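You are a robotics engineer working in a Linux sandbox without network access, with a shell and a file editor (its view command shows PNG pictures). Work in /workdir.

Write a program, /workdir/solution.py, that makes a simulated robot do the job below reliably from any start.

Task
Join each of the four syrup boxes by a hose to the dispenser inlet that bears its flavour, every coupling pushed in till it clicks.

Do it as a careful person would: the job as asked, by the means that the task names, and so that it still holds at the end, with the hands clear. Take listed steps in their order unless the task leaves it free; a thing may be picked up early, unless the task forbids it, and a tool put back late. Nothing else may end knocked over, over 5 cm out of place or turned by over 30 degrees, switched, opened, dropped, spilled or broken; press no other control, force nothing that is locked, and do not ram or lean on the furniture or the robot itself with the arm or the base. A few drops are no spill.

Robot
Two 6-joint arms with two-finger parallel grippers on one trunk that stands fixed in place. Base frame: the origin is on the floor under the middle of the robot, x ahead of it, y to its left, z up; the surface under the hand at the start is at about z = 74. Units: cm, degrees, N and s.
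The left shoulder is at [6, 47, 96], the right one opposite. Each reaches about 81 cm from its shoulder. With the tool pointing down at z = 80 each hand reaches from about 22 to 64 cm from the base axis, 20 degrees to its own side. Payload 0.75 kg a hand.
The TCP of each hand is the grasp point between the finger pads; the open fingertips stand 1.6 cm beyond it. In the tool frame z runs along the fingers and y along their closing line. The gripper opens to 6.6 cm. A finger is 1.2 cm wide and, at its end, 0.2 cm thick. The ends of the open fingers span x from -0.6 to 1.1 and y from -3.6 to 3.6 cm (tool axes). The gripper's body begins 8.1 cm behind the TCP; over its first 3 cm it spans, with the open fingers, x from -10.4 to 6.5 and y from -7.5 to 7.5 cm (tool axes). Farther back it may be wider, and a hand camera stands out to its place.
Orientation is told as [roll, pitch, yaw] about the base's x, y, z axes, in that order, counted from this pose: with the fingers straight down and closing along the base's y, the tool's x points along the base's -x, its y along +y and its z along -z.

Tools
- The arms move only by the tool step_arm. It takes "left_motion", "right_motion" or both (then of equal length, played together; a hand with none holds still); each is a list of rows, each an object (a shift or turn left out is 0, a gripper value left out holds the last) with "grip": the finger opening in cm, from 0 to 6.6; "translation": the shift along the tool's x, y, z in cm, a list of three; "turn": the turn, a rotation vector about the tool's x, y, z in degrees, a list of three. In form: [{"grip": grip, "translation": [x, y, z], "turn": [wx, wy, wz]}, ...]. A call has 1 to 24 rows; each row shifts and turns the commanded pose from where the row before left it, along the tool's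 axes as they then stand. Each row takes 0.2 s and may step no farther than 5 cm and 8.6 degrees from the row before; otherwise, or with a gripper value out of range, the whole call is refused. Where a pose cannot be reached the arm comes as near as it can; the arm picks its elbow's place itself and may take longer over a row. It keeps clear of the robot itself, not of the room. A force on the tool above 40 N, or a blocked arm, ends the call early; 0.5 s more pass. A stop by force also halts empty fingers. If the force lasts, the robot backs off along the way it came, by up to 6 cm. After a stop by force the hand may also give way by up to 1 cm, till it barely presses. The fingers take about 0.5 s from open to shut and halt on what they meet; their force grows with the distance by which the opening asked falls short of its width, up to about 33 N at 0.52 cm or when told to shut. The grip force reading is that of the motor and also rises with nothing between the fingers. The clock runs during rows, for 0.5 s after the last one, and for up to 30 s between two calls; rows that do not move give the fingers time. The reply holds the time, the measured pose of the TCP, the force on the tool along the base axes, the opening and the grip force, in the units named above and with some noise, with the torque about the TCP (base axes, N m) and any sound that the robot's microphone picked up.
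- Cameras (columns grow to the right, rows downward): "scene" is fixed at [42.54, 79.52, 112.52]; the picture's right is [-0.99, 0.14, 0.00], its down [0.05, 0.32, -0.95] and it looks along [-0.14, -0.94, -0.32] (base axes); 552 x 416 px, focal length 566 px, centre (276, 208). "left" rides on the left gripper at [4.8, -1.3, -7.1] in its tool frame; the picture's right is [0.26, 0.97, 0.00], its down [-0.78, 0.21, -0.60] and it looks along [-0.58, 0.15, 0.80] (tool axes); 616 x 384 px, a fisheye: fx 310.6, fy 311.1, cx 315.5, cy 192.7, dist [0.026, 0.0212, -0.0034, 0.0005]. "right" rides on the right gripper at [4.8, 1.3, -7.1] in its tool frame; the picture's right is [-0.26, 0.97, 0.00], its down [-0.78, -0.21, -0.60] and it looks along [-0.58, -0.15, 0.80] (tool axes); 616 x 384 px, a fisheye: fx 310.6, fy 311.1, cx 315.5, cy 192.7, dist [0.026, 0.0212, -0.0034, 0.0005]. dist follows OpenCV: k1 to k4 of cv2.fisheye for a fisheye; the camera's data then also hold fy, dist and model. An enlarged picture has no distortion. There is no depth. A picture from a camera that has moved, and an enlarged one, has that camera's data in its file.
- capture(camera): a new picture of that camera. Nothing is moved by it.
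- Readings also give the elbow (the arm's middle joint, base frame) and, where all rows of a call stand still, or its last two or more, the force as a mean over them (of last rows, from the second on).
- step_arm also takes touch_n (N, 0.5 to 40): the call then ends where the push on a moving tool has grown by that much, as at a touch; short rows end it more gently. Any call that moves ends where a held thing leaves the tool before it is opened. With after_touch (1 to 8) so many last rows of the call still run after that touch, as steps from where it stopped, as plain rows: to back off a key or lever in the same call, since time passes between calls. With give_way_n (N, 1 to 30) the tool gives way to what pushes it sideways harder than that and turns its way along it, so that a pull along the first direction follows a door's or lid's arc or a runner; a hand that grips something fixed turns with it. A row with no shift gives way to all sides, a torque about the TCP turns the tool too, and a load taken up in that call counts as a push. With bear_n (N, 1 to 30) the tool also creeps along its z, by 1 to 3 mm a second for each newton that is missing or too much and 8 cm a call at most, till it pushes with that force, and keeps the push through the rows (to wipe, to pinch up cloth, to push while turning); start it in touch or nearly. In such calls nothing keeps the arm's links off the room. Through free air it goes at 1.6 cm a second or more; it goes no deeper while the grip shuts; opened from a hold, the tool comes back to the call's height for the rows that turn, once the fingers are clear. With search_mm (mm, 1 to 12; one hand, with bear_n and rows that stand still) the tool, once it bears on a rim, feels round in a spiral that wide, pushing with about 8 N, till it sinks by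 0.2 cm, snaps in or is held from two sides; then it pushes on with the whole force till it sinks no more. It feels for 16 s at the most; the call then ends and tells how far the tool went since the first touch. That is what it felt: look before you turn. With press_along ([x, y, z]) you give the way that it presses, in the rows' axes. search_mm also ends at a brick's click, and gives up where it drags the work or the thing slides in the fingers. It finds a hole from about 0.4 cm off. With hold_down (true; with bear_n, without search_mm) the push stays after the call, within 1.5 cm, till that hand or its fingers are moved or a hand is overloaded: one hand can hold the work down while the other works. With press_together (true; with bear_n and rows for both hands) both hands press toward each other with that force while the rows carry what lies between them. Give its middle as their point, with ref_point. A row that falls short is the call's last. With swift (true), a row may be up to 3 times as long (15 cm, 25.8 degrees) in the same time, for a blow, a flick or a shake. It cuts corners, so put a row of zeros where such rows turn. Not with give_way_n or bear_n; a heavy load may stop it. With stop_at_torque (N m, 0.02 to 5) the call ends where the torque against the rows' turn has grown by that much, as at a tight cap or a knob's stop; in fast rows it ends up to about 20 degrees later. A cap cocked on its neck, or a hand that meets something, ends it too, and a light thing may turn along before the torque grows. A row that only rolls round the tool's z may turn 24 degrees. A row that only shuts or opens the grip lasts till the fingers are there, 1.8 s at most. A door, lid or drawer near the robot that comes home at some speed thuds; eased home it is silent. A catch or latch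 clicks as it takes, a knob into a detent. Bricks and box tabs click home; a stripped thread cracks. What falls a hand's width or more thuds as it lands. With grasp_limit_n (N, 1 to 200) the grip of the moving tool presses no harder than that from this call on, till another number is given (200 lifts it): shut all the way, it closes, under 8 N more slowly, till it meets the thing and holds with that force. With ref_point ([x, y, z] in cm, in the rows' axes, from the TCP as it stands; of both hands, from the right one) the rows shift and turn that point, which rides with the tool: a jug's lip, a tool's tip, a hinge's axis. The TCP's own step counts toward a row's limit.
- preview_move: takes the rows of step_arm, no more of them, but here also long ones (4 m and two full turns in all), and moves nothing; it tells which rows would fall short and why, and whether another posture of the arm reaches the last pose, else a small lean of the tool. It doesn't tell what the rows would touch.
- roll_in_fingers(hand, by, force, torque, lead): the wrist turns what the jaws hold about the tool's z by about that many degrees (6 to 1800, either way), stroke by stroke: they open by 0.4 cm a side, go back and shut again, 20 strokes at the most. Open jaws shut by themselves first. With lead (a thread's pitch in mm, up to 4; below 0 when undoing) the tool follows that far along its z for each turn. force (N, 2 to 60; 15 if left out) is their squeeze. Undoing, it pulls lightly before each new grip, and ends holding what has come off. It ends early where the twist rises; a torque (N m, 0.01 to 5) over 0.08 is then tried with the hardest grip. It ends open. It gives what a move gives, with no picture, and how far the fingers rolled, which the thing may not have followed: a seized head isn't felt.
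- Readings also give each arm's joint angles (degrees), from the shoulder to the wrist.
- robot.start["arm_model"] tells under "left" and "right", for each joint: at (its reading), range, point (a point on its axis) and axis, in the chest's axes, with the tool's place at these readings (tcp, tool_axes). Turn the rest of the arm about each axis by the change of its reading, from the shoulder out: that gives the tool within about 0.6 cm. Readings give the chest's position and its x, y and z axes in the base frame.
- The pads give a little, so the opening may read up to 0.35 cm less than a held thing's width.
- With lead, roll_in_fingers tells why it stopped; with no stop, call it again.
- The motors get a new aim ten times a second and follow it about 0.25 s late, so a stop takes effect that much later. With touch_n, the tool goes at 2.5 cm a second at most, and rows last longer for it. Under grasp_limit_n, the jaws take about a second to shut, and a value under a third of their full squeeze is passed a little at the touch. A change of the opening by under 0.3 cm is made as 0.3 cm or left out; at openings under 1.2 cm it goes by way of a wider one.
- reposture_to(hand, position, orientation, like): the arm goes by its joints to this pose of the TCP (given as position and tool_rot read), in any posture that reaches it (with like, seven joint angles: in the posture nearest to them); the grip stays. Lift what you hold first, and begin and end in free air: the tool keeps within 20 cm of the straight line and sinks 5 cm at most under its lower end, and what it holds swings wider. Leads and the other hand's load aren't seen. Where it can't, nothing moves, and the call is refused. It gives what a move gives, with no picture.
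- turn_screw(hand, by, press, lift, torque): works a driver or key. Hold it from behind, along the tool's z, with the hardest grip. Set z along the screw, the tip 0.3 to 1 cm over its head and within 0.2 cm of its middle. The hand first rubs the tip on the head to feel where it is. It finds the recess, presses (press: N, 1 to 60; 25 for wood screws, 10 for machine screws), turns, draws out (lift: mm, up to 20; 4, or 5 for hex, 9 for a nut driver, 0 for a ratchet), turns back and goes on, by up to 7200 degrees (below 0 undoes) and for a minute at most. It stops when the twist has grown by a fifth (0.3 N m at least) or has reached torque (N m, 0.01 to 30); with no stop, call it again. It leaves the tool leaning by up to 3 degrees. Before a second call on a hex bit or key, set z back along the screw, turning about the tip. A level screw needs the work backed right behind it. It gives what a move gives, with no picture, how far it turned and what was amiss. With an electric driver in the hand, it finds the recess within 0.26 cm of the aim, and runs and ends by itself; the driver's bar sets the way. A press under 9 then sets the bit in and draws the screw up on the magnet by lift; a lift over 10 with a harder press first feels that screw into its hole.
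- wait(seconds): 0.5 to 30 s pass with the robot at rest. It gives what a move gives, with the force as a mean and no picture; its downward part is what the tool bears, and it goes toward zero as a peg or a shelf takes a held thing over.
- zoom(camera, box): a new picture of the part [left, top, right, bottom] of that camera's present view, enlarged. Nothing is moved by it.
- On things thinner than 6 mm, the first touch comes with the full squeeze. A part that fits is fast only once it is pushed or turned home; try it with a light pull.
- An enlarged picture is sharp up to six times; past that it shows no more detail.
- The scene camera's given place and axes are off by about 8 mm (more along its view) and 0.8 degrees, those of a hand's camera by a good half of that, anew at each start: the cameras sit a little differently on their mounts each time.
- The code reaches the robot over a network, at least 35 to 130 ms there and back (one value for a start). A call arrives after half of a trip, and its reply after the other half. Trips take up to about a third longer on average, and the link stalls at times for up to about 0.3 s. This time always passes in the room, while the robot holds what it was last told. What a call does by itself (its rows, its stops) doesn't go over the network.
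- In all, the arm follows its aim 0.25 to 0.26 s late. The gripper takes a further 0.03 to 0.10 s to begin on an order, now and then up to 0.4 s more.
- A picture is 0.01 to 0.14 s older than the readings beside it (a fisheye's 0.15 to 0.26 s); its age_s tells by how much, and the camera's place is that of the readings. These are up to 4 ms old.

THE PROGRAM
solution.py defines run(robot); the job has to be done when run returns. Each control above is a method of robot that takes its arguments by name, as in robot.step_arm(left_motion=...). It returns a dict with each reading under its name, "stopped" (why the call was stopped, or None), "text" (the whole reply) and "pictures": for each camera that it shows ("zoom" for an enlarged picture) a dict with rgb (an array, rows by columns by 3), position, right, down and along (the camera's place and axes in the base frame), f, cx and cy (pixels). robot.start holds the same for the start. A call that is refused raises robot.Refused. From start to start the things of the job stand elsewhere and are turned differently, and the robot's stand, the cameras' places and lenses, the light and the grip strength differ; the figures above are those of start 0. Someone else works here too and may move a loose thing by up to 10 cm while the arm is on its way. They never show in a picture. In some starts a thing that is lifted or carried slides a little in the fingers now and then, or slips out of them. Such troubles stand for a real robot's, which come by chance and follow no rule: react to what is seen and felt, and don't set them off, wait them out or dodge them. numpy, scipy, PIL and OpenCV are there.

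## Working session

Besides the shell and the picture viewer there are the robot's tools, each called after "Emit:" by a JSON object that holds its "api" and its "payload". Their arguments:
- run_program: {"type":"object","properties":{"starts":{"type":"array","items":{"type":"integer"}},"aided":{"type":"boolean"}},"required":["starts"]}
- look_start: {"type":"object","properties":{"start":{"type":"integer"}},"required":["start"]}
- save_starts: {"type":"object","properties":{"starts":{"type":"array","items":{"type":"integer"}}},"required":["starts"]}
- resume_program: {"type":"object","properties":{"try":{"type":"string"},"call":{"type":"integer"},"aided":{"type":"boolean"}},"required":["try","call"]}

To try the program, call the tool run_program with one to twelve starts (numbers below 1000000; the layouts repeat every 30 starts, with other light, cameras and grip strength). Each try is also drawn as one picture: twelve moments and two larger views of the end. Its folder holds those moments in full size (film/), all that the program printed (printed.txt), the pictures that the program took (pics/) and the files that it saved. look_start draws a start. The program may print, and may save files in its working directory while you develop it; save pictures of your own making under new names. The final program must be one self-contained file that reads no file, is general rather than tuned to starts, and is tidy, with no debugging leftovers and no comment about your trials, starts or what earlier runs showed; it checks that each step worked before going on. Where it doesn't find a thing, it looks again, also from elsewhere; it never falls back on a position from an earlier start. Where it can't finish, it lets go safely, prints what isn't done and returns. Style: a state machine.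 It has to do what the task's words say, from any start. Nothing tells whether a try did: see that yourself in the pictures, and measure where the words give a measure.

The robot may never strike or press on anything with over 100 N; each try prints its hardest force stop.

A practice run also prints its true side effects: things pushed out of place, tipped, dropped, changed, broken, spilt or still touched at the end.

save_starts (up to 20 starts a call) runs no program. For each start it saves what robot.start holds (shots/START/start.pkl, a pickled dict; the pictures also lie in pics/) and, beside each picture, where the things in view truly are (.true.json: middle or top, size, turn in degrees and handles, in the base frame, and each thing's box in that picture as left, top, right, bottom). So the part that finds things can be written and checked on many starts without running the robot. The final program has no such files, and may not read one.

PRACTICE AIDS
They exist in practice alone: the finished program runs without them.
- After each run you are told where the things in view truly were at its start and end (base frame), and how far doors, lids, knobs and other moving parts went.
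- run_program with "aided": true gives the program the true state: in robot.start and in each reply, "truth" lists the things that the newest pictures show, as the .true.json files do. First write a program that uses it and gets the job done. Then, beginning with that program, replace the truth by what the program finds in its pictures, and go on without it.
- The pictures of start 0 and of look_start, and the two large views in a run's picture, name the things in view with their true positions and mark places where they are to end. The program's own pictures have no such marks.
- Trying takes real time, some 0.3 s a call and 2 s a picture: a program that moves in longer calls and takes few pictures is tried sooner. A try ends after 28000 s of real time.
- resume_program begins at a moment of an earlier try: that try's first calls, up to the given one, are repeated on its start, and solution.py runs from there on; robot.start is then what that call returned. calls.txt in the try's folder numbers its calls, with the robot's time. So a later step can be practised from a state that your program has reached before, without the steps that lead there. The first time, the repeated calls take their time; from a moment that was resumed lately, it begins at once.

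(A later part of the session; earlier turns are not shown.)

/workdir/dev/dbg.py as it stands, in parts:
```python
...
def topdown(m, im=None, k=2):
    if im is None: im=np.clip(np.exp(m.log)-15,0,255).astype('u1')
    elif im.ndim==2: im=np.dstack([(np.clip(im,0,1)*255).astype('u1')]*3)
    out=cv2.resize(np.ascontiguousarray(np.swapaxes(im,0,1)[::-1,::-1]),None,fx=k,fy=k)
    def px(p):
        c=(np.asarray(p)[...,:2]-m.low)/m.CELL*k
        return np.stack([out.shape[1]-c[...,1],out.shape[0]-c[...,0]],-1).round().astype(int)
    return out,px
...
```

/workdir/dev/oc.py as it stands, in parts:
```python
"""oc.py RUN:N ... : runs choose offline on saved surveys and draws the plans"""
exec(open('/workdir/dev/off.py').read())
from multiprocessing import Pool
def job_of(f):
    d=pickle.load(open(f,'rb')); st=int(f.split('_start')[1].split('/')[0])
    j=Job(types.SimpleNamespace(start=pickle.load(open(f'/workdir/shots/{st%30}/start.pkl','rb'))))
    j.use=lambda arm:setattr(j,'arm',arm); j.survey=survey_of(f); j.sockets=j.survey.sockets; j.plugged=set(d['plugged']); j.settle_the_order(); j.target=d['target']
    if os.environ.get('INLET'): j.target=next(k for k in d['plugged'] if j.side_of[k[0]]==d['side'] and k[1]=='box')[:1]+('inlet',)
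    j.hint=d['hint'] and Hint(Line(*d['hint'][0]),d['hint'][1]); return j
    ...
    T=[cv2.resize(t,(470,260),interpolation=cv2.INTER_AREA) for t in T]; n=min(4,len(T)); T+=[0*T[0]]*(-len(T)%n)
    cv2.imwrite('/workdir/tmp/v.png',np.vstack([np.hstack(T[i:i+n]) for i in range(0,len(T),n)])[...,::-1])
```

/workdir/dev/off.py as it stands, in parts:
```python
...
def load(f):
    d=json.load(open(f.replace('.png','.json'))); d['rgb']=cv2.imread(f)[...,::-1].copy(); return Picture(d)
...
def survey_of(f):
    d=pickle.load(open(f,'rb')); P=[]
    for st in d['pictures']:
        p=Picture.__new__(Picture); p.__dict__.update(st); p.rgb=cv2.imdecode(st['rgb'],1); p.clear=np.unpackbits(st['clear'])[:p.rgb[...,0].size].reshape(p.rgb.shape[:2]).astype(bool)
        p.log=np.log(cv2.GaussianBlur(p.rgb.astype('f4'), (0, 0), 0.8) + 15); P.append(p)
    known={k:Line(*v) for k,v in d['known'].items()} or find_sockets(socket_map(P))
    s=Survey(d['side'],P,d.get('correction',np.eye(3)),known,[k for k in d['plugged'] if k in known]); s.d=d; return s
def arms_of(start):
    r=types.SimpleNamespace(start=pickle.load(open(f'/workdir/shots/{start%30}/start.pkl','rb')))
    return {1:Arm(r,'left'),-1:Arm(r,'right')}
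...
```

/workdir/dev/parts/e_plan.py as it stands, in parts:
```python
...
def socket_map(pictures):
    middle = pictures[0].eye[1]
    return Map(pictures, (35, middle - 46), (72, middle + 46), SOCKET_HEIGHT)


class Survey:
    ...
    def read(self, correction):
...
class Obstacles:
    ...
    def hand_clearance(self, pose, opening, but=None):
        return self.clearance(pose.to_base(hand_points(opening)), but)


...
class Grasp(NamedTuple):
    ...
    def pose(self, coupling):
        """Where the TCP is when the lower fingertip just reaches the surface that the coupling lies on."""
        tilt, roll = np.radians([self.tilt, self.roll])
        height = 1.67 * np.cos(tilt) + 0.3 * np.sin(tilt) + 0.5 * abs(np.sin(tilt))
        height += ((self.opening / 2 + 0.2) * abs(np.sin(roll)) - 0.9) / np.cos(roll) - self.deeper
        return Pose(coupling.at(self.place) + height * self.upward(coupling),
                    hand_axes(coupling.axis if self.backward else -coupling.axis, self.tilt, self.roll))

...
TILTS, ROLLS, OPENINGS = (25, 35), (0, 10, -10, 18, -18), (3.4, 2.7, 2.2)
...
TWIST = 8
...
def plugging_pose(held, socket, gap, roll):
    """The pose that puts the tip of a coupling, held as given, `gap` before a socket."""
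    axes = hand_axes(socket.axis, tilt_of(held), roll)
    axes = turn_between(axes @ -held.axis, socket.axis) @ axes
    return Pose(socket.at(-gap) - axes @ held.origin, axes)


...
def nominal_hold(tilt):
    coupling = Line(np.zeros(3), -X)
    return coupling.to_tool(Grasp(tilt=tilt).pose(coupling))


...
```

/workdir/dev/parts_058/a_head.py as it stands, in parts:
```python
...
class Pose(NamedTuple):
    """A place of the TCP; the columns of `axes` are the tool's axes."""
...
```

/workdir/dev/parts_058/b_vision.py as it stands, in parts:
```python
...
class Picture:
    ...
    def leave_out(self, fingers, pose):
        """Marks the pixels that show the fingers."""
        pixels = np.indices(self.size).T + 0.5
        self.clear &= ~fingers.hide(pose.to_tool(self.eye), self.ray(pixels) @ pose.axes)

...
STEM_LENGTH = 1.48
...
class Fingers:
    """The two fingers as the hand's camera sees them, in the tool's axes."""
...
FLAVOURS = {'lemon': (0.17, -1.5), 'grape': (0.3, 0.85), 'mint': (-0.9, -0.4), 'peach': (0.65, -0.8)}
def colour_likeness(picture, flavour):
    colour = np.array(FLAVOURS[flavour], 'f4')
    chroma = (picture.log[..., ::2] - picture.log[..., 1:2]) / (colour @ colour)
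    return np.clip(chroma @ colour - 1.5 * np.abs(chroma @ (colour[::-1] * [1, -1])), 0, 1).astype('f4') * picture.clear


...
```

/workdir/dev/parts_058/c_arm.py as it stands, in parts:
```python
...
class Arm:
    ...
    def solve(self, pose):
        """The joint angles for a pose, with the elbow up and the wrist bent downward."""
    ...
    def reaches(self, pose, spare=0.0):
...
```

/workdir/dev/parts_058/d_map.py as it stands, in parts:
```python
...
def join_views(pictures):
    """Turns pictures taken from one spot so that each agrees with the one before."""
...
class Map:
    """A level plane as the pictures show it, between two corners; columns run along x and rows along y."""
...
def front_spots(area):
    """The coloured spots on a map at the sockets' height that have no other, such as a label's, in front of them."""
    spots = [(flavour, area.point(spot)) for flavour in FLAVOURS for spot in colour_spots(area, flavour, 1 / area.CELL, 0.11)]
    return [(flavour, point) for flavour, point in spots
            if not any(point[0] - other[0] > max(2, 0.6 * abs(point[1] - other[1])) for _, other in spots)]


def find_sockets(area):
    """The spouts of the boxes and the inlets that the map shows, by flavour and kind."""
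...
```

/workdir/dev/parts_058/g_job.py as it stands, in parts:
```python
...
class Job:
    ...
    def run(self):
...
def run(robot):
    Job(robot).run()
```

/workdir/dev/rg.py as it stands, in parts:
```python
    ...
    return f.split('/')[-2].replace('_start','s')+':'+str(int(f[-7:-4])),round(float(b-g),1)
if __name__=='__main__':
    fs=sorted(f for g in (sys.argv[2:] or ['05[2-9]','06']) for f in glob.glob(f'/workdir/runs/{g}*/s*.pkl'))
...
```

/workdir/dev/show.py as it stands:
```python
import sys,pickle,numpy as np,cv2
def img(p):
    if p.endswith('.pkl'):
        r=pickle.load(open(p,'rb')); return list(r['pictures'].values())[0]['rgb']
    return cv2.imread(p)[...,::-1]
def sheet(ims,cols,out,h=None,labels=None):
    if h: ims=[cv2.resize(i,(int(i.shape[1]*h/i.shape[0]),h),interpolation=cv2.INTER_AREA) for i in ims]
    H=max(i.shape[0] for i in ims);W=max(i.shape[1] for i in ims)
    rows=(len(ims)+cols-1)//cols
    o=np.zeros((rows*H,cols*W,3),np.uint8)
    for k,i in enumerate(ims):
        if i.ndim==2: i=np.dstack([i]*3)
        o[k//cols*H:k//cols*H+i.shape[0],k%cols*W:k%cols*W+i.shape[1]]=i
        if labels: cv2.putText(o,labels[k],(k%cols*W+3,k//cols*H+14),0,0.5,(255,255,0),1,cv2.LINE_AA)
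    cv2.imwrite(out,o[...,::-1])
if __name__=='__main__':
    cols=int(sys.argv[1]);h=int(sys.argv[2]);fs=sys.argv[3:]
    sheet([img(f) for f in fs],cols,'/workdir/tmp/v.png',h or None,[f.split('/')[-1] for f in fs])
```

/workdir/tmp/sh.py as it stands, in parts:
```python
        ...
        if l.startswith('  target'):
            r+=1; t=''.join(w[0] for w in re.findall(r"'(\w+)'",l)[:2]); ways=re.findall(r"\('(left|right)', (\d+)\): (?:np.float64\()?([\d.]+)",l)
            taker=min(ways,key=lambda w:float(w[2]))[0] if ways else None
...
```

```bash
cd /workdir; export OMP_NUM_THREADS=1 OPENBLAS_NUM_THREADS=1; cat > tmp/q2.py <<'E'
exec(open('/workdir/dev/oc.py').read().split("def one")[0])
f='/workdir/runs/060_start109/s081.pkl'
j=job_of(f); s=j.survey
for k,v in s.sockets.items(): print(k,v.origin.round(1),v.axis.round(2),k in s.seen)
key=j.target; socket=s.sockets[key]
for arm in j.arms.values():
  for tilt in TILTS:
    held=nominal_hold(tilt); out=[]
    for roll in np.arange(-20,36,5)*-arm.side:
        tw=[plugging_pose(held,socket,-STEM_LENGTH-0.4,roll+t) for t in (TWIST,-TWIST)]+[plugging_pose(held,socket,5,roll)]
        r=''.join('+' if arm.reaches(p,-1) else '-' for p in tw)
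        c=min(s.obstacles.hand_clearance(plugging_pose(held,socket,-STEM_LENGTH,roll+t),2.2,but=key) for t in (TWIST,-TWIST))
        out.append(f'{roll}:{r}{c:.1f}')
    print(arm.name,tilt,*out)
E
python3 tmp/q2.py; python3 dev/oc.py 060s109:81
```

```text
('lemon', 'box') [46.8 35.3 78.2] [0.96 0.29 0.  ] False
('lemon', 'inlet') [45.8  5.6 78.2] [1. 0. 0.] True
('grape', 'box') [48.  22.6 78.2] [ 1.   -0.02  0.  ] False
('grape', 'inlet') [46.4  0.2 78.2] [1. 0. 0.] True
('mint', 'box') [ 47.4 -17.9  78.2] [1.  0.1 0. ] True
('mint', 'inlet') [ 47.4 -17.9  78.2] [ 1.    0.04 -0.  ] True
('peach', 'box') [ 45.4 -32.3  78.2] [0.99 0.1  0.  ] True
('peach', 'inlet') [46.6 -4.9 78.2] [ 1.    0.04 -0.  ] True
left 25 20:----0.7 15:----0.7 10:----0.8 5:----0.8 0:----0.9 -5:----0.9 -10:----0.9 -15:----0.8 -20:----0.9 -25:----0.9 -30:----0.8 -35:----0.8
left 35 20:----0.7 15:----0.7 10:----0.7 5:----0.8 0:----0.9 -5:----0.8 -10:----0.8 -15:----0.9 -20:----0.9 -25:----0.9 -30:----0.9 -35:----0.9
right 25 -20:+++-0.9 -15:+++-0.8 -10:+++-0.9 -5:+++-0.9 0:+++-0.9 5:+++-0.8 10:-++-0.8 15:-+--0.7 20:-+--0.7 25:+---0.6 30:+-+-0.6 35:+-+-0.7
right 35 -20:+++-0.9 -15:+++-0.9 -10:+++-0.8 -5:+++-0.8 0:+++-0.9 5:+++-0.8 10:-++-0.7 15:-++-0.7 20:-+--0.7 25:+-+-0.7 30:+---0.7 35:+---0.7
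060s109:81   ends 7.4@[33.68 -4.03] 31.5@[ 47.35 -17.17] 34.0@[-12.27 -24.28] 55.5@[ 45.82 -60.22]  no hand reaches the socket 2s
```

```bash
cd /workdir; export OMP_NUM_THREADS=1 OPENBLAS_NUM_THREADS=1; head -32 runs/059_start109/calls.txt | cut -c1-60 | tr '\n' ';'; ls runs/059_start109/pics | grep png | head -16 | tr '\n' ' '; cat > tmp/q3.py <<'E'
exec(open('/workdir/dev/off.py').read())
def first_views(run):
    out={}
    for side,name in ((1,'left'),(-1,'right')):
        fs=sorted(glob.glob(f'/workdir/runs/{run}/pics/*_{name}.png'),key=lambda f:int(os.path.basename(f).split('_')[0]))
        fs=[f for f in fs if int(os.path.basename(f).split('_')[0])>0]
        P=[]
        for f in fs[:12]:
            p=load(f)
            # the last picture at each pitch
            if P and np.linalg.norm(p.axes-P[-1].axes)<0.02: P.pop()
            elif len(P)==5: break
            P.append(p)
        st=int(run.split('start')[1]); arm=arms_of(st)[side]; d=pickle.load(open(f'/workdir/shots/{st%30}/start.pkl','rb'))['pictures'][name]
        A=np.array([d['right'],d['down'],d['along']])@arm.pose.axes
        for p in P:
            R=np.linalg.solve(p.axes,A); p.leave_out(Fingers(6.6),Pose(p.eye-R@arm.camera,R))
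        join_views(P); out[side]=P
    return out
if __name__=='__main__':
    T=[]
    for side,P in first_views(sys.argv[1]).items():
        m=socket_map(P); im,px=topdown(m,k=2)
        for fl,p in front_spots(m): cv2.circle(im,px(p),8,(255,0,0),1); cv2.putText(im,fl,px(p)+[-15,25],0,.4,(255,255,0),1)
        print(side,[(fl,p[:2].round(1)) for fl,p in front_spots(m)]); print({k:v.origin[:2].round(1) for k,v in find_sockets(m).items()}); T.append(im)
    cv2.imwrite('/workdir/tmp/v.png',np.vstack(T)[...,::-1])
E
python3 tmp/q3.py 059_start109
```

```text
1 2.6 s step_arm;2 4.8 s step_arm;3 5.0 s capture;4 5.7 s capture;5 7.1 s step_arm;6 7.2 s capture;7 8.7 s step_arm;8 8.8 s capture;9 10.3 s step_arm;10 10.4 s capture;11 11.9 s step_arm;12 12.0 s capture;13 15.4 s step_arm;14 18.5 s step_arm;15 18.6 s capture;16 19.3 s capture;17 20.8 s step_arm;18 20.9 s capture;19 22.4 s step_arm;20 22.5 s capture;21 23.9 s step_arm;22 24.1 s capture;23 25.8 s step_arm;24 25.9 s capture;25 29.3 s step_arm;26 32.7 s step_arm;27 32.8 s capture;28 34.3 s step_arm;29 34.5 s capture;30 35.9 s step_arm;31 36.0 s capture;32 37.5 s step_arm;000_left.png 000_right.png 000_scene.png 003_left.png 004_left.png 007_left.png 009_left.png 011_left.png 014_left.png 018_right.png 019_right.png 021_right.png 023_right.png 026_right.png 028_right.png 032_left.png 1 [('lemon', array([47.5,  3.1])), ('lemon', array([46.5, 32.7])), ('lemon', array([49.3, 40.7])), ('grape', array([47.7, 20.1])), ('grape', array([47.5, -1.7])), ('mint', array([47.1,  8.1])), ('mint', array([ 46.7, -18.3])), ('peach', array([47.3, -6.3]))]
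{('lemon', 'inlet'): array([46.4,  3.1]), ('lemon', 'box'): array([45.4, 32.4]), ('grape', 'box'): array([46.6, 20.1]), ('grape', 'inlet'): array([46.4, -1.7]), ('mint', 'inlet'): array([46. ,  8.1]), ('mint', 'box'): array([ 45.6, -18.3]), ('peach', 'inlet'): array([46.2, -6.3])}
-1 [('lemon', array([47.3,  6.5])), ('grape', array([45.9, 25.3])), ('grape', array([47.5,  1.1])), ('mint', array([ 48.3, -17.5])), ('mint', array([46.5, 11.5])), ('peach', array([48.3, -4.3])), ('peach', array([ 46.7, -31.9])), ('peach', array([ 49.5, -13.5])), ('peach', array([ 49.9, -21.1]))]
{('lemon', 'inlet'): array([46.2,  6.4]), ('grape', 'box'): array([44.8, 25.2]), ('grape', 'inlet'): array([46.4,  1. ]), ('mint', 'inlet'): array([ 47.2, -17.6]), ('peach', 'inlet'): array([47.2, -4.4]), ('peach', 'box'): array([ 45.6, -32.1])}
```

View /workdir/tmp/v.png

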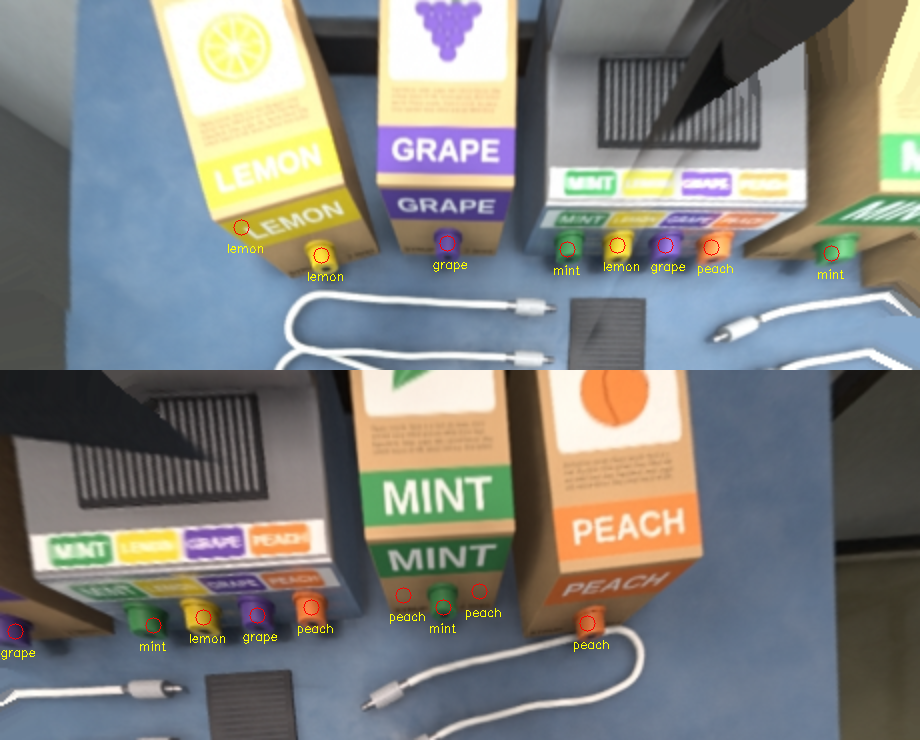

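```bash
cd /workdir; export OMP_NUM_THREADS=1 OPENBLAS_NUM_THREADS=1; cat > dev/firsts.py <<'E'
"""caches the first socket maps of one run per start number"""
exec(open('/workdir/tmp/q3.py').read().split("if __name__")[0])
from multiprocessing import Pool
def one(run):
    try:
        V=first_views(run); out={}
        for side,P in V.items():
            m=socket_map(P); out[side]=dict(m.__dict__)
        return run,out
    except Exception as e: print(run,repr(e)[:80])
if __name__=='__main__':
    runs={}
    for r in sorted(os.listdir('/workdir/runs')):
        if '_start' in r and int(r[:3])>=40 and os.path.isdir(f'/workdir/runs/{r}/pics') and len(os.listdir(f'/workdir/runs/{r}/pics'))>60: runs[int(r.split('start')[1])]=r
    try: R=pickle.load(open('/workdir/tmp/firsts.pkl','rb'))
    except OSError: R={}
    have={int(r.split('start')[1]) for r in R}
    with Pool(2) as P: R.update(r for r in P.map(one,[r for s,r in runs.items() if s not in have]) if r)
    print(len(R),sorted(int(r.split('start')[1]) for r in R)); pickle.dump(R,open('/workdir/tmp/firsts.pkl','wb'))
E
df -h /workdir | tail -1; time python3 dev/firsts.py
```

```text
/dev/vda        252G   22G   60G  27% /
73 [0, 1, 2, 3, 4, 5, 6, 7, 8, 9, 10, 11, 12, 13, 14, 15, 16, 17, 18, 19, 20, 21, 23, 32, 34, 35, 37, 40, 41, 43, 44, 45, 46, 49, 50, 52, 60, 61, 62, 63, 65, 66, 67, 68, 70, 71, 72, 73, 74, 75, 77, 78, 79, 80, 81, 82, 84, 85, 86, 87, 88, 89, 92, 100, 101, 102, 103, 104, 105, 106, 107, 108, 109]
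real	0m46.840s
user	1m16.408s
sys	0m8.694s
```

```bash
cd /workdir; export OMP_NUM_THREADS=1 OPENBLAS_NUM_THREADS=1; cat > tmp/q4.py <<'E'
exec(open('/workdir/dev/off.py').read())
R=pickle.load(open('/workdir/tmp/firsts.pkl','rb'))
def area_of(d):
    m=Map.__new__(Map); m.__dict__.update(d); return m
rows=[]
for run,V in R.items():
    for side,d in V.items():
        m=area_of(d); sp=front_spots(m)
        # the row: best four
        best=None
        for combo in itertools.product(*[[p for f,p in sp if f==fl] for fl in ('peach','grape','lemon','mint')]):
            e=np.abs(np.diff(combo,axis=0)-5*Y).sum()
            if best is None or e<best[0]: best=e,combo
        if best is None or best[0]>7: print(run,side,'no row',best and round(best[0],1)); continue
        mid=np.mean(best[1],0)
        for fl in FLAVOURS:
            L=colour_likeness(m,fl); inner,outer=(cv2.GaussianBlur(L,(0,0),w*5) for w in (0.8,1.6))
            raw=cv2.GaussianBlur(L,(0,0),2)
            for f,p in sp:
                if f!=fl: continue
                dy=p[1]-mid[1]; c=tuple(((p[:2]-m.low)/m.CELL).astype(int)[::-1])
                inlet=any(p is q for q in best[1]); box=abs(dy-{'lemon':33.5,'grape':20.5,'mint':-20.5,'peach':-33.5}[fl])<3.5 and abs(p[0]-mid[0]+1)<4.5
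                rows.append((run,side,fl,'inlet' if inlet else 'box' if box else 'false',round(float((inner-outer)[c]),3),round(float(raw[c]),2),round(dy,1),round(p[0]-mid[0],1)))
pickle.dump(rows,open('/workdir/tmp/spots.pkl','wb'))
for fl in FLAVOURS:
    for k in ('inlet','box','false'):
        r=[x for x in rows if x[2]==fl and x[3]==k]
        if r: print(fl,k,len(r),'contrast',np.percentile([x[4] for x in r],[0,3,10,50,90,100]).round(2),'raw',np.percentile([x[5] for x in r],[0,3,10,50,90,100]).round(2))
print(*[x for x in rows if x[3]=='false'],sep='\n')
E
python3 tmp/q4.py | sed 's/np.float64//g' | cut -c1-150 | head -90
```

```text
054_start4 -1 no row 29.0
055_start80 -1 no row None
lemon inlet 144 contrast [0.22 0.22 0.26 0.28 0.31 0.33] raw [0.56 0.58 0.66 0.72 0.79 0.85]
lemon box 82 contrast [0.12 0.14 0.22 0.28 0.3  0.32] raw [0.43 0.48 0.66 0.74 0.81 0.87]
lemon false 35 contrast [0.11 0.12 0.12 0.16 0.2  0.24] raw [0.42 0.52 0.55 0.65 0.73 0.77]
grape inlet 144 contrast [0.19 0.21 0.24 0.26 0.28 0.31] raw [0.47 0.55 0.61 0.66 0.71 0.76]
grape box 134 contrast [0.11 0.2  0.23 0.26 0.29 0.31] raw [0.45 0.51 0.58 0.67 0.7  0.75]
grape false 13 contrast [0.12 0.12 0.12 0.16 0.24 0.25] raw [0.39 0.43 0.5  0.59 0.63 0.69]
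mint inlet 144 contrast [0.12 0.15 0.17 0.21 0.25 0.3 ] raw [0.34 0.4  0.44 0.54 0.64 0.74]
mint box 124 contrast [0.14 0.15 0.17 0.21 0.25 0.28] raw [0.36 0.39 0.43 0.51 0.61 0.71]
mint false 8 contrast [0.12 0.12 0.13 0.18 0.24 0.25] raw [0.36 0.36 0.37 0.44 0.64 0.67]
peach inlet 144 contrast [0.12 0.2  0.22 0.25 0.28 0.3 ] raw [0.35 0.5  0.54 0.62 0.68 0.73]
peach box 77 contrast [0.12 0.14 0.16 0.19 0.21 0.26] raw [0.4  0.51 0.57 0.65 0.72 0.75]
peach false 71 contrast [0.11 0.11 0.11 0.13 0.16 0.22] raw [0.29 0.31 0.34 0.55 0.64 0.68]
('054_start16', 1, 'lemon', 'false', 0.173, 0.7, (38.7), (-1.3))
('054_start16', -1, 'peach', 'false', 0.127, 0.57, (-38.4), (1.9))
('044_start0', -1, 'peach', 'false', 0.153, 0.56, (-42.2), (2.8))
('052_start10', 1, 'grape', 'false', 0.171, 0.56, (12.1), (2.7))
('044_start12', -1, 'peach', 'false', 0.141, 0.56, (-40.8), (5.0))
('043_start14', -1, 'peach', 'false', 0.141, 0.58, (-43.6), (3.4))
('053_start20', 1, 'lemon', 'false', 0.134, 0.59, (41.0), (1.7))
('053_start20', -1, 'peach', 'false', 0.115, 0.52, (-38.5), (2.2))
('053_start3', 1, 'lemon', 'false', 0.182, 0.74, (40.8), (-1.2))
('053_start3', -1, 'peach', 'false', 0.162, 0.64, (-42.9), (1.0))
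('054_start4', 1, 'lemon', 'false', 0.12, 0.65, (39.2), (1.9))
('043_start6', -1, 'peach', 'false', 0.114, 0.52, (-40.1), (4.7))
('054_start9', -1, 'peach', 'false', 0.111, 0.47, (-39.8), (1.9))
('044_start1', -1, 'mint', 'false', 0.199, 0.67, (-25.6), (2.1))
('044_start1', -1, 'peach', 'false', 0.119, 0.54, (-39.4), (2.0))
('046_start2', 1, 'mint', 'false', 0.174, 0.42, (-16.6), (-3.0))
('046_start2', -1, 'peach', 'false', 0.151, 0.68, (-40.6), (2.0))
('046_start11', 1, 'lemon', 'false', 0.136, 0.6, (40.9), (3.4))
('046_start11', 1, 'peach', 'false', 0.187, 0.53, (-28.7), (-2.2))
('046_start11', -1, 'peach', 'false', 0.112, 0.46, (-40.7), (-0.1))
('053_start13', -1, 'peach', 'false', 0.116, 0.44, (-45.8), (5.9))
('046_start15', -1, 'grape', 'false', 0.125, 0.52, (26.9), (3.6))
('046_start17', 1, 'lemon', 'false', 0.151, 0.54, (42.2), (1.4))
('046_start17', -1, 'peach', 'false', 0.117, 0.5, (-39.4), (4.0))
('045_start18', 1, 'lemon', 'false', 0.112, 0.57, (39.8), (4.1))
('045_start18', -1, 'peach', 'false', 0.111, 0.52, (-40.2), (1.5))
('046_start5', -1, 'peach', 'false', 0.114, 0.54, (-39.3), (3.9))
('046_start7', -1, 'lemon', 'false', 0.124, 0.42, (27.8), (-0.1))
('046_start7', -1, 'grape', 'false', 0.237, 0.59, (15.9), (-1.9))
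('046_start7', -1, 'peach', 'false', 0.133, 0.65, (-39.1), (4.5))
('045_start8', -1, 'peach', 'false', 0.136, 0.53, (-46.1), (1.2))
('047_start32', 1, 'mint', 'false', 0.253, 0.63, (-16.7), (-3.3))
('047_start32', -1, 'peach', 'false', 0.127, 0.51, (-40.6), (2.0))
('047_start34', 1, 'lemon', 'false', 0.191, 0.67, (41.2), (4.0))
('047_start34', -1, 'peach', 'false', 0.137, 0.6, (-40.7), (2.1))
('047_start35', -1, 'peach', 'false', 0.126, 0.58, (-41.1), (4.0))
('051_start37', 1, 'lemon', 'false', 0.132, 0.58, (38.5), (0.3))
('051_start37', -1, 'grape', 'false', 0.247, 0.63, (16.6), (-2.0))
('051_start37', -1, 'peach', 'false', 0.147, 0.67, (-41.0), (5.5))
('047_start41', 1, 'lemon', 'false', 0.156, 0.67, (42.9), (3.9))
('047_start41', -1, 'peach', 'false', 0.148, 0.63, (-40.8), (0.5))
('047_start45', -1, 'grape', 'false', 0.124, 0.55, (28.6), (4.1))
('048_start40', -1, 'peach', 'false', 0.114, 0.46, (-41.3), (4.7))
('048_start43', 1, 'lemon', 'false', 0.173, 0.53, (39.4), (-0.1))
('048_start43', -1, 'grape', 'false', 0.157, 0.61, (31.0), (4.0))
('048_start43', -1, 'peach', 'false', 0.119, 0.47, (-45.0), (5.2))
('048_start44', -1, 'peach', 'false', 0.113, 0.52, (-40.5), (0.5))
('048_start46', 1, 'lemon', 'false', 0.182, 0.72, (39.4), (-1.0))
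('048_start46', 1, 'mint', 'false', 0.138, 0.36, (-29.8), (3.2))
('048_start46', -1, 'peach', 'false', 0.132, 0.57, (-39.8), (1.8))
('048_start49', 1, 'lemon', 'false', 0.219, 0.77, (41.8), (2.6))
('048_start50', 1, 'lemon', 'false', 0.168, 0.73, (43.2), (2.0))
('048_start50', -1, 'peach', 'false', 0.141, 0.64, (-39.3), (2.2))
('048_start52', 1, 'lemon', 'false', 0.159, 0.67, (40.4), (1.2))
('048_start62', 1, 'mint', 'false', 0.175, 0.42, (-15.8), (-3.2))
('048_start62', -1, 'peach', 'false', 0.138, 0.58, (-41.0), (2.0))
('054_start23', 1, 'peach', 'false', 0.165, 0.64, (-30.6), (-6.1))
('054_start23', -1, 'peach', 'false', 0.112, 0.55, (-38.0), (-0.6))
('052_start19', 1, 'lemon', 'false', 0.193, 0.65, (41.6), (1.8))
('053_start21', -1, 'peach', 'false', 0.166, 0.61, (-42.2), (-2.1))
('053_start21', -1, 'peach', 'false', 0.127, 0.59, (-38.9), (-4.1))
('055_start63', 1, 'lemon', 'false', 0.18, 0.75, (39.1), (-0.8))
('055_start63', -1, 'peach', 'false', 0.177, 0.68, (-45.2), (0.6))
('055_start63', -1, 'peach', 'false', 0.112, 0.29, (22.8), (-0.8))
('055_start73', -1, 'peach', 'false', 0.161, 0.64, (-46.7), (6.4))
('055_start80', 1, 'lemon', 'false', 0.146, 0.65, (41.9), (1.2))
('055_start81', -1, 'peach', 'false', 0.153, 0.63, (-42.2), (-2.3))
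('055_start81', -1, 'peach', 'false', 0.13, 0.6, (-39.0), (-4.1))
('055_start87', 1, 'lemon', 'false', 0.184, 0.66, (44.3), (3.5))
('055_start87', -1, 'peach', 'false', 0.128, 0.58, (-38.3), (2.9))
('055_start92', 1, 'mint', 'false', 0.19, 0.46, (-16.4), (-2.8))
('055_start92', -1, 'peach', 'false', 0.133, 0.59, (-39.7), (1.1))
('056_start61', -1, 'peach', 'false', 0.122, 0.52, (-40.7), (2.1))
('056_start61', -1, 'peach', 'false', 0.11, 0.3, (22.8), (2.1))
('056_start65', -1, 'peach', 'false', 0.116, 0.53, (-39.3), (4.1))
('056_start70', 1, 'peach', 'false', 0.13, 0.31, (16.0), (-0.5))
```

```bash
cd /workdir; export OMP_NUM_THREADS=1 OPENBLAS_NUM_THREADS=1; cat > tmp/q5.py <<'E'
exec(open('/workdir/tmp/q4.py').read().split("rows=[]")[0])
T=[]
for a in sys.argv[1:]:
    st,side=a.split(':'); run=next(r for r in R if r.endswith('start'+st)); m=area_of(R[run][int(side)]); im,px=topdown(m,k=1.6)
    for fl,p in front_spots(m): cv2.circle(im,px(p),7,(255,0,0),1); cv2.putText(im,fl,px(p)+[-15,25],0,.4,(255,255,0),1)
    cv2.putText(im,a,(5,20),0,.6,(255,0,0),2); T.append(im[60:])
T+=[0*T[0]]*(len(T)%2)
cv2.imwrite('/workdir/tmp/v.png',np.vstack([np.hstack(T[i:i+2]) for i in range(0,len(T),2)])[...,::-1])
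E
python3 tmp/q5.py 4:-1 80:-1 21:-1 63:-1 70:1 16:1; python3 - <<'E'
import pickle
rows=pickle.load(open('/workdir/tmp/spots.pkl','rb'))
print(*[r for r in rows if '109' in r[0] and r[2] in('peach','mint')],sep='\n')
print(*[r for r in rows if r[3]!='false' and r[4]<0.15],sep='\n')
E
```

```text
('060_start109', 1, 'mint', 'inlet', 0.205, 0.51, np.float64(7.3), np.float64(-0.2))
('060_start109', 1, 'mint', 'box', 0.194, 0.49, np.float64(-19.1), np.float64(-0.6))
('060_start109', 1, 'peach', 'inlet', 0.239, 0.6, np.float64(-7.1), np.float64(-0.1))
('060_start109', -1, 'mint', 'box', 0.157, 0.38, np.float64(-21.2), np.float64(0.9))
('060_start109', -1, 'mint', 'inlet', 0.123, 0.34, np.float64(7.8), np.float64(-0.9))
('060_start109', -1, 'peach', 'inlet', 0.265, 0.62, np.float64(-7.8), np.float64(0.9))
('060_start109', -1, 'peach', 'box', 0.178, 0.63, np.float64(-35.4), np.float64(-0.7))
('060_start109', -1, 'peach', 'false', 0.115, 0.31, np.float64(-17.0), np.float64(2.1))
('060_start109', -1, 'peach', 'false', 0.114, 0.31, np.float64(-24.6), np.float64(2.5))
('054_start16', 1, 'peach', 'box', 0.124, 0.4, np.float64(-31.6), np.float64(0.7))
('044_start0', 1, 'peach', 'inlet', 0.116, 0.35, np.float64(-6.8), np.float64(-0.3))
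('052_start10', -1, 'lemon', 'box', 0.119, 0.44, np.float64(35.0), np.float64(0.5))
('053_start13', -1, 'lemon', 'box', 0.123, 0.43, np.float64(32.4), np.float64(-5.1))
('053_start13', -1, 'peach', 'box', 0.133, 0.47, np.float64(-32.6), np.float64(-1.9))
('046_start7', -1, 'grape', 'box', 0.114, 0.51, np.float64(22.4), np.float64(1.1))
('047_start45', -1, 'peach', 'box', 0.118, 0.49, np.float64(-37.0), np.float64(2.9))
('048_start40', -1, 'lemon', 'box', 0.137, 0.45, np.float64(34.3), np.float64(0.9))
('048_start43', 1, 'mint', 'box', 0.136, 0.43, np.float64(-18.4), np.float64(-1.1))
('048_start49', 1, 'mint', 'box', 0.148, 0.37, np.float64(-20.0), np.float64(-1.0))
('048_start49', -1, 'mint', 'inlet', 0.149, 0.42, np.float64(7.8), np.float64(-1.0))
('055_start73', 1, 'mint', 'box', 0.137, 0.43, np.float64(-18.2), np.float64(-1.3))
('056_start79', -1, 'mint', 'inlet', 0.125, 0.36, np.float64(7.8), np.float64(-1.2))
('058_start75', 1, 'mint', 'inlet', 0.149, 0.41, np.float64(8.4), np.float64(-0.8))
('059_start103', 1, 'mint', 'inlet', 0.141, 0.35, np.float64(7.4), np.float64(-0.3))
('060_start109', -1, 'mint', 'inlet', 0.123, 0.34, np.float64(7.8), np.float64(-0.9))
```

View /workdir/tmp/v.png

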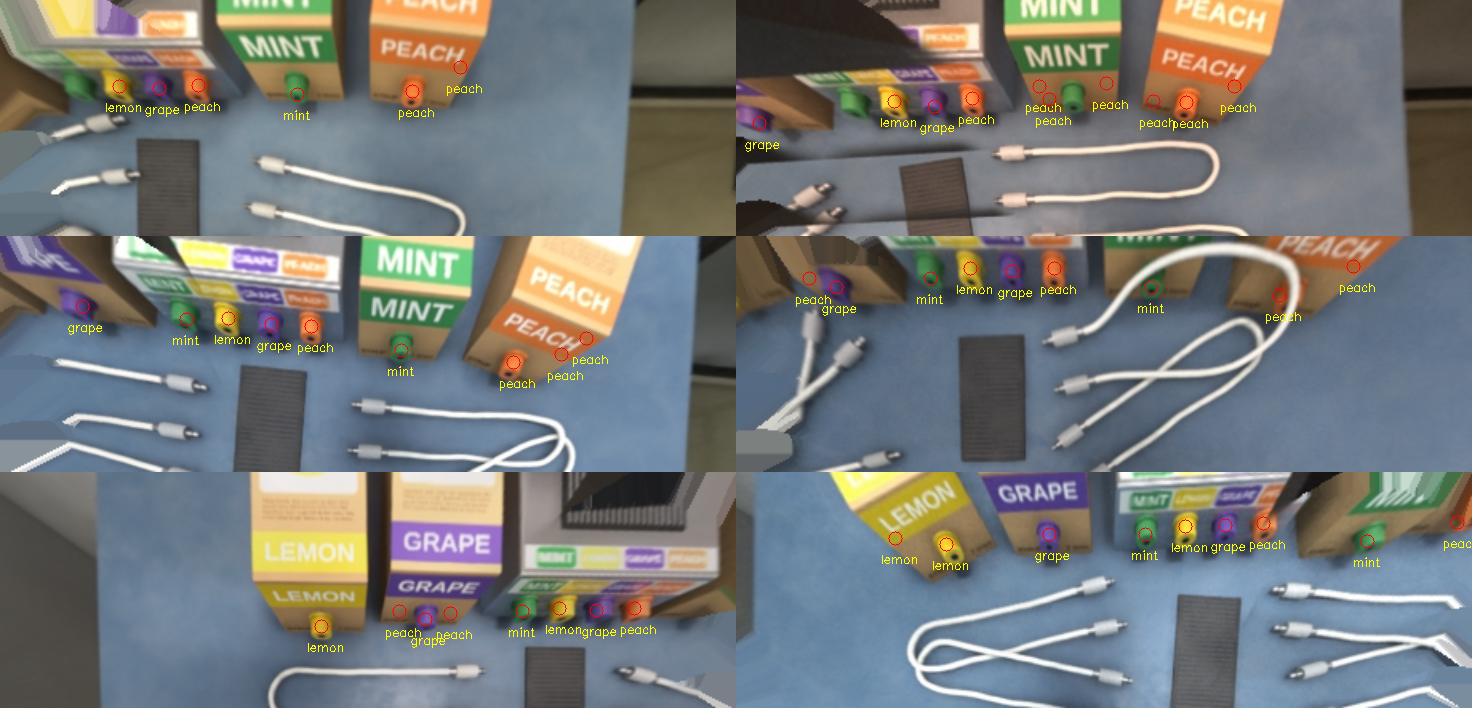

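```bash
cd /workdir; export OMP_NUM_THREADS=1 OPENBLAS_NUM_THREADS=1; cat > tmp/q6.py <<'E'
exec(open('/workdir/tmp/q4.py').read().split("rows=[]")[0])
out=[]
for run,V in R.items():
    for side,d in V.items():
        m=area_of(d); L=m.log[m.clear]; ch=L[:,::2]-L[:,1:2]
        blue=(ch[:,1]-ch[:,0]>0.12)&(ch[:,0]<0.05)&(ch[:,1]>-0.05)&(m.points[m.clear][:,0]<45); table=np.median(ch[blue],0)
        est=[]
        for cap,q in ((245,96),(235,96),(235,90),(220,93),(245,85)):
            U=L[L.max(1)<np.log(cap+15)]; W=U[U.min(1)>np.percentile(U.min(1),q)]; est.append(np.median(W[:,::2]-W[:,1:2],0))
        out.append((table,*est)); 
        if run.endswith(('t80','t109','t70','t63','t4')): print(run,side,np.round(out[-1],2).tolist())
out=np.array(out); print('table',out[:,0].mean(0),out[:,0].std(0))
for i in range(1,6): print(i,out[:,i].mean(0).round(3),out[:,i].std(0).round(3),'resid',(out[:,0]-out[:,i]).std(0).round(3),np.abs(out[:,0]-out[:,i]-(out[:,0]-out[:,i]).mean(0)).max(0).round(2))
E
python3 tmp/q6.py
```

```text
054_start4 1 [[-0.15000000596046448, 0.11999999731779099], [0.009999999776482582, -0.029999999329447746], [0.009999999776482582, -0.029999999329447746], [0.009999999776482582, -0.03999999910593033], [0.009999999776482582, -0.029999999329447746], [0.019999999552965164, -0.03999999910593033]]
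054_start4 -1 [[-0.11999999731779099, 0.07000000029802322], [0.019999999552965164, -0.07000000029802322], [0.019999999552965164, -0.07000000029802322], [-0.07000000029802322, -0.019999999552965164], [-0.05999999865889549, -0.019999999552965164], [-0.05999999865889549, -0.03999999910593033]]
055_start63 1 [[-0.17000000178813934, 0.1599999964237213], [-0.009999999776482582, -0.009999999776482582], [-0.009999999776482582, -0.0], [-0.009999999776482582, -0.009999999776482582], [-0.009999999776482582, -0.009999999776482582], [-0.0, -0.019999999552965164]]
055_start63 -1 [[-0.14000000059604645, 0.14000000059604645], [0.009999999776482582, -0.029999999329447746], [0.009999999776482582, -0.029999999329447746], [0.009999999776482582, -0.029999999329447746], [0.009999999776482582, -0.019999999552965164], [0.009999999776482582, -0.029999999329447746]]
055_start80 1 [[-0.20000000298023224, 0.15000000596046448], [-0.019999999552965164, 0.009999999776482582], [-0.019999999552965164, 0.009999999776482582], [-0.019999999552965164, 0.0], [-0.019999999552965164, 0.0], [-0.019999999552965164, 0.0]]
055_start80 -1 [[-0.05999999865889549, 0.05999999865889549], [0.07000000029802322, -0.07999999821186066], [0.03999999910593033, -0.05999999865889549], [-0.0, 0.029999999329447746], [0.009999999776482582, 0.019999999552965164], [-0.009999999776482582, 0.029999999329447746]]
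056_start70 1 [[-0.11999999731779099, 0.12999999523162842], [0.019999999552965164, -0.009999999776482582], [0.029999999329447746, -0.009999999776482582], [0.05000000074505806, -0.019999999552965164], [0.03999999910593033, -0.019999999552965164], [0.029999999329447746, -0.029999999329447746]]
056_start70 -1 [[-0.1599999964237213, 0.1599999964237213], [0.009999999776482582, -0.0], [0.009999999776482582, -0.0], [0.009999999776482582, 0.0], [0.009999999776482582, -0.0], [0.009999999776482582, 0.009999999776482582]]
060_start109 1 [[-0.18000000715255737, 0.1599999964237213], [-0.0, 0.009999999776482582], [-0.0, 0.009999999776482582], [-0.009999999776482582, 0.009999999776482582], [-0.009999999776482582, 0.009999999776482582], [-0.009999999776482582, 0.009999999776482582]]
060_start109 -1 [[-0.10999999940395355, 0.14000000059604645], [0.029999999329447746, -0.029999999329447746], [0.029999999329447746, -0.029999999329447746], [0.05999999865889549, -0.029999999329447746], [0.05000000074505806, -0.019999999552965164], [0.05999999865889549, -0.03999999910593033]]
table [-0.19  0.17] [0.03 0.03]
1 [-0.02  0.01] [0.02 0.02] resid [0.02 0.02] [0.07 0.06]
2 [-0.02  0.01] [0.03 0.03] resid [0.02 0.03] [0.09 0.13]
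3 [-0.01 -0.01] [0.04 0.05] resid [0.04 0.06] [0.16 0.23]
4 [-0.02  0.01] [0.03 0.04] resid [0.03 0.04] [0.14 0.21]
5 [-0.01 -0.  ] [0.04 0.05] resid [0.04 0.05] [0.15 0.2 ]
```

```bash
cd /workdir; export OMP_NUM_THREADS=1 OPENBLAS_NUM_THREADS=1; cat > tmp/q7.py <<'E'
exec(open('/workdir/tmp/q4.py').read().split("rows=[]")[0])
def balance(m,k):
    L=m.log[m.clear]; U=L[L.max(1)<np.log(260)]; W=U[U.min(1)>np.percentile(U.min(1),96)]; m.log=m.log-k*np.median(W-W[:,1:2],0)
_cl=colour_likeness
for k,floor in ((0,0),(1.3,0),(1.3,0.2),(1.3,0.3)):
    colour_likeness=lambda p,f:np.maximum(_cl(p,f),floor*(f=='peach')).astype('f4')
    rows=[]; norow=[]; wrong=[]
    for run,V in R.items():
        for side,d in V.items():
            m=area_of(d); balance(m,k)
            sp=front_spots(m); best=None
            for combo in itertools.product(*[[p for f,p in sp if f==fl] for fl in ('peach','grape','lemon','mint')]):
                e=np.abs(np.diff(combo,axis=0)-5*Y).sum()
                if best is None or e<best[0]: best=e,combo
            if best is None or best[0]>7: norow.append((run,side)); continue
            mid=np.mean(best[1],0)
            for fl in FLAVOURS:
                L=colour_likeness(m,fl); inner,outer=(cv2.GaussianBlur(L,(0,0),w*5) for w in (0.8,1.6)); first=True
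                own=side*{'lemon':1,'grape':1,'mint':-1,'peach':-1}[fl]>0
                for f,p in sp:
                    if f!=fl: continue
                    dy=p[1]-mid[1]; c=tuple(((p[:2]-m.low)/m.CELL).astype(int)[::-1])
                    inlet=any(p is q for q in best[1]); box=abs(dy-{'lemon':33.5,'grape':20.5,'mint':-20.5,'peach':-33.5}[fl])<4 
                    if not inlet and side*dy<0: continue
                    rows.append((fl,'inlet' if inlet else 'box' if box else 'false',float((inner-outer)[c])))
                    if not inlet and first:
                        first=False
                        if not box: wrong.append((run[9:],side,fl,round(dy)))
                if own and first: wrong.append((run[9:],side,fl,'missing'))
    print('==',k,floor,'norow',norow,'wrong',wrong)
    for fl in ('mint','peach'):
        print(fl,*[f"{kk} {len(r)} {np.percentile(r,[0,3,50,90,100]).round(2)}" for kk in ('inlet','box','false') for r in [[x[2] for x in rows if x[0]==fl and x[1]==kk]] if r])
E
python3 tmp/q7.py
```

```text
== 0 0 norow [('054_start4', -1), ('055_start80', -1)] wrong [('3', -1, 'peach', -43), ('63', -1, 'peach', -45), ('70', 1, 'peach', 16), ('70', -1, 'peach', -43), ('103', 1, 'peach', 16)]
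mint inlet 144 [0.12 0.15 0.21 0.25 0.3 ] box 71 [0.15 0.17 0.22 0.26 0.28] false 1 [0.2 0.2 0.2 0.2 0.2]
peach inlet 144 [0.12 0.2  0.25 0.28 0.3 ] box 73 [0.12 0.14 0.19 0.21 0.23] false 64 [0.11 0.11 0.13 0.15 0.18]
== 1.3 0 norow [] wrong [('3', -1, 'peach', -43), ('63', -1, 'peach', -45), ('70', 1, 'peach', 16), ('70', -1, 'peach', -43), ('60', -1, 'peach', -42)]
mint inlet 146 [0.14 0.15 0.19 0.22 0.27] box 73 [0.16 0.17 0.19 0.23 0.26] false 2 [0.17 0.17 0.18 0.2  0.2 ]
peach inlet 146 [0.13 0.22 0.25 0.27 0.29] box 75 [0.12 0.15 0.18 0.19 0.2 ] false 58 [0.11 0.11 0.13 0.15 0.17]
== 1.3 0.2 norow [('044_start0', 1)] wrong [('3', -1, 'peach', -43), ('63', -1, 'peach', -45)]
mint inlet 145 [0.14 0.15 0.19 0.22 0.27] box 73 [0.16 0.17 0.19 0.23 0.26] false 3 [0.16 0.16 0.17 0.19 0.2 ]
peach inlet 145 [0.12 0.15 0.18 0.2  0.21] box 73 [0.11 0.12 0.15 0.17 0.18] false 13 [0.11 0.11 0.12 0.13 0.13]
== 1.3 0.3 norow [('044_start0', 1), ('053_start20', 1), ('053_start13', 1), ('046_start15', -1), ('047_start35', 1), ('052_start19', 1), ('056_start65', -1), ('056_start79', 1), ('058_start84', 1), ('058_start84', -1), ('059_start100', 1), ('059_start100', -1), ('059_start102', 1), ('059_start106', 1), ('059_start106', -1), ('059_start108', -1)] wrong [('3', -1, 'peach', -47), ('13', -1, 'peach', 'missing'), ('43', -1, 'peach', 'missing'), ('19', -1, 'peach', 'missing'), ('63', -1, 'peach', -50), ('70', -1, 'peach', 'missing'), ('109', -1, 'peach', 'missing')]
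mint inlet 130 [0.14 0.15 0.19 0.21 0.24] box 67 [0.16 0.17 0.19 0.22 0.26] false 3 [0.16 0.16 0.17 0.19 0.2 ]
peach inlet 130 [0.11 0.11 0.14 0.16 0.17] box 60 [0.12 0.12 0.14 0.16 0.17] false 3 [0.11 0.11 0.12 0.12 0.12]
```

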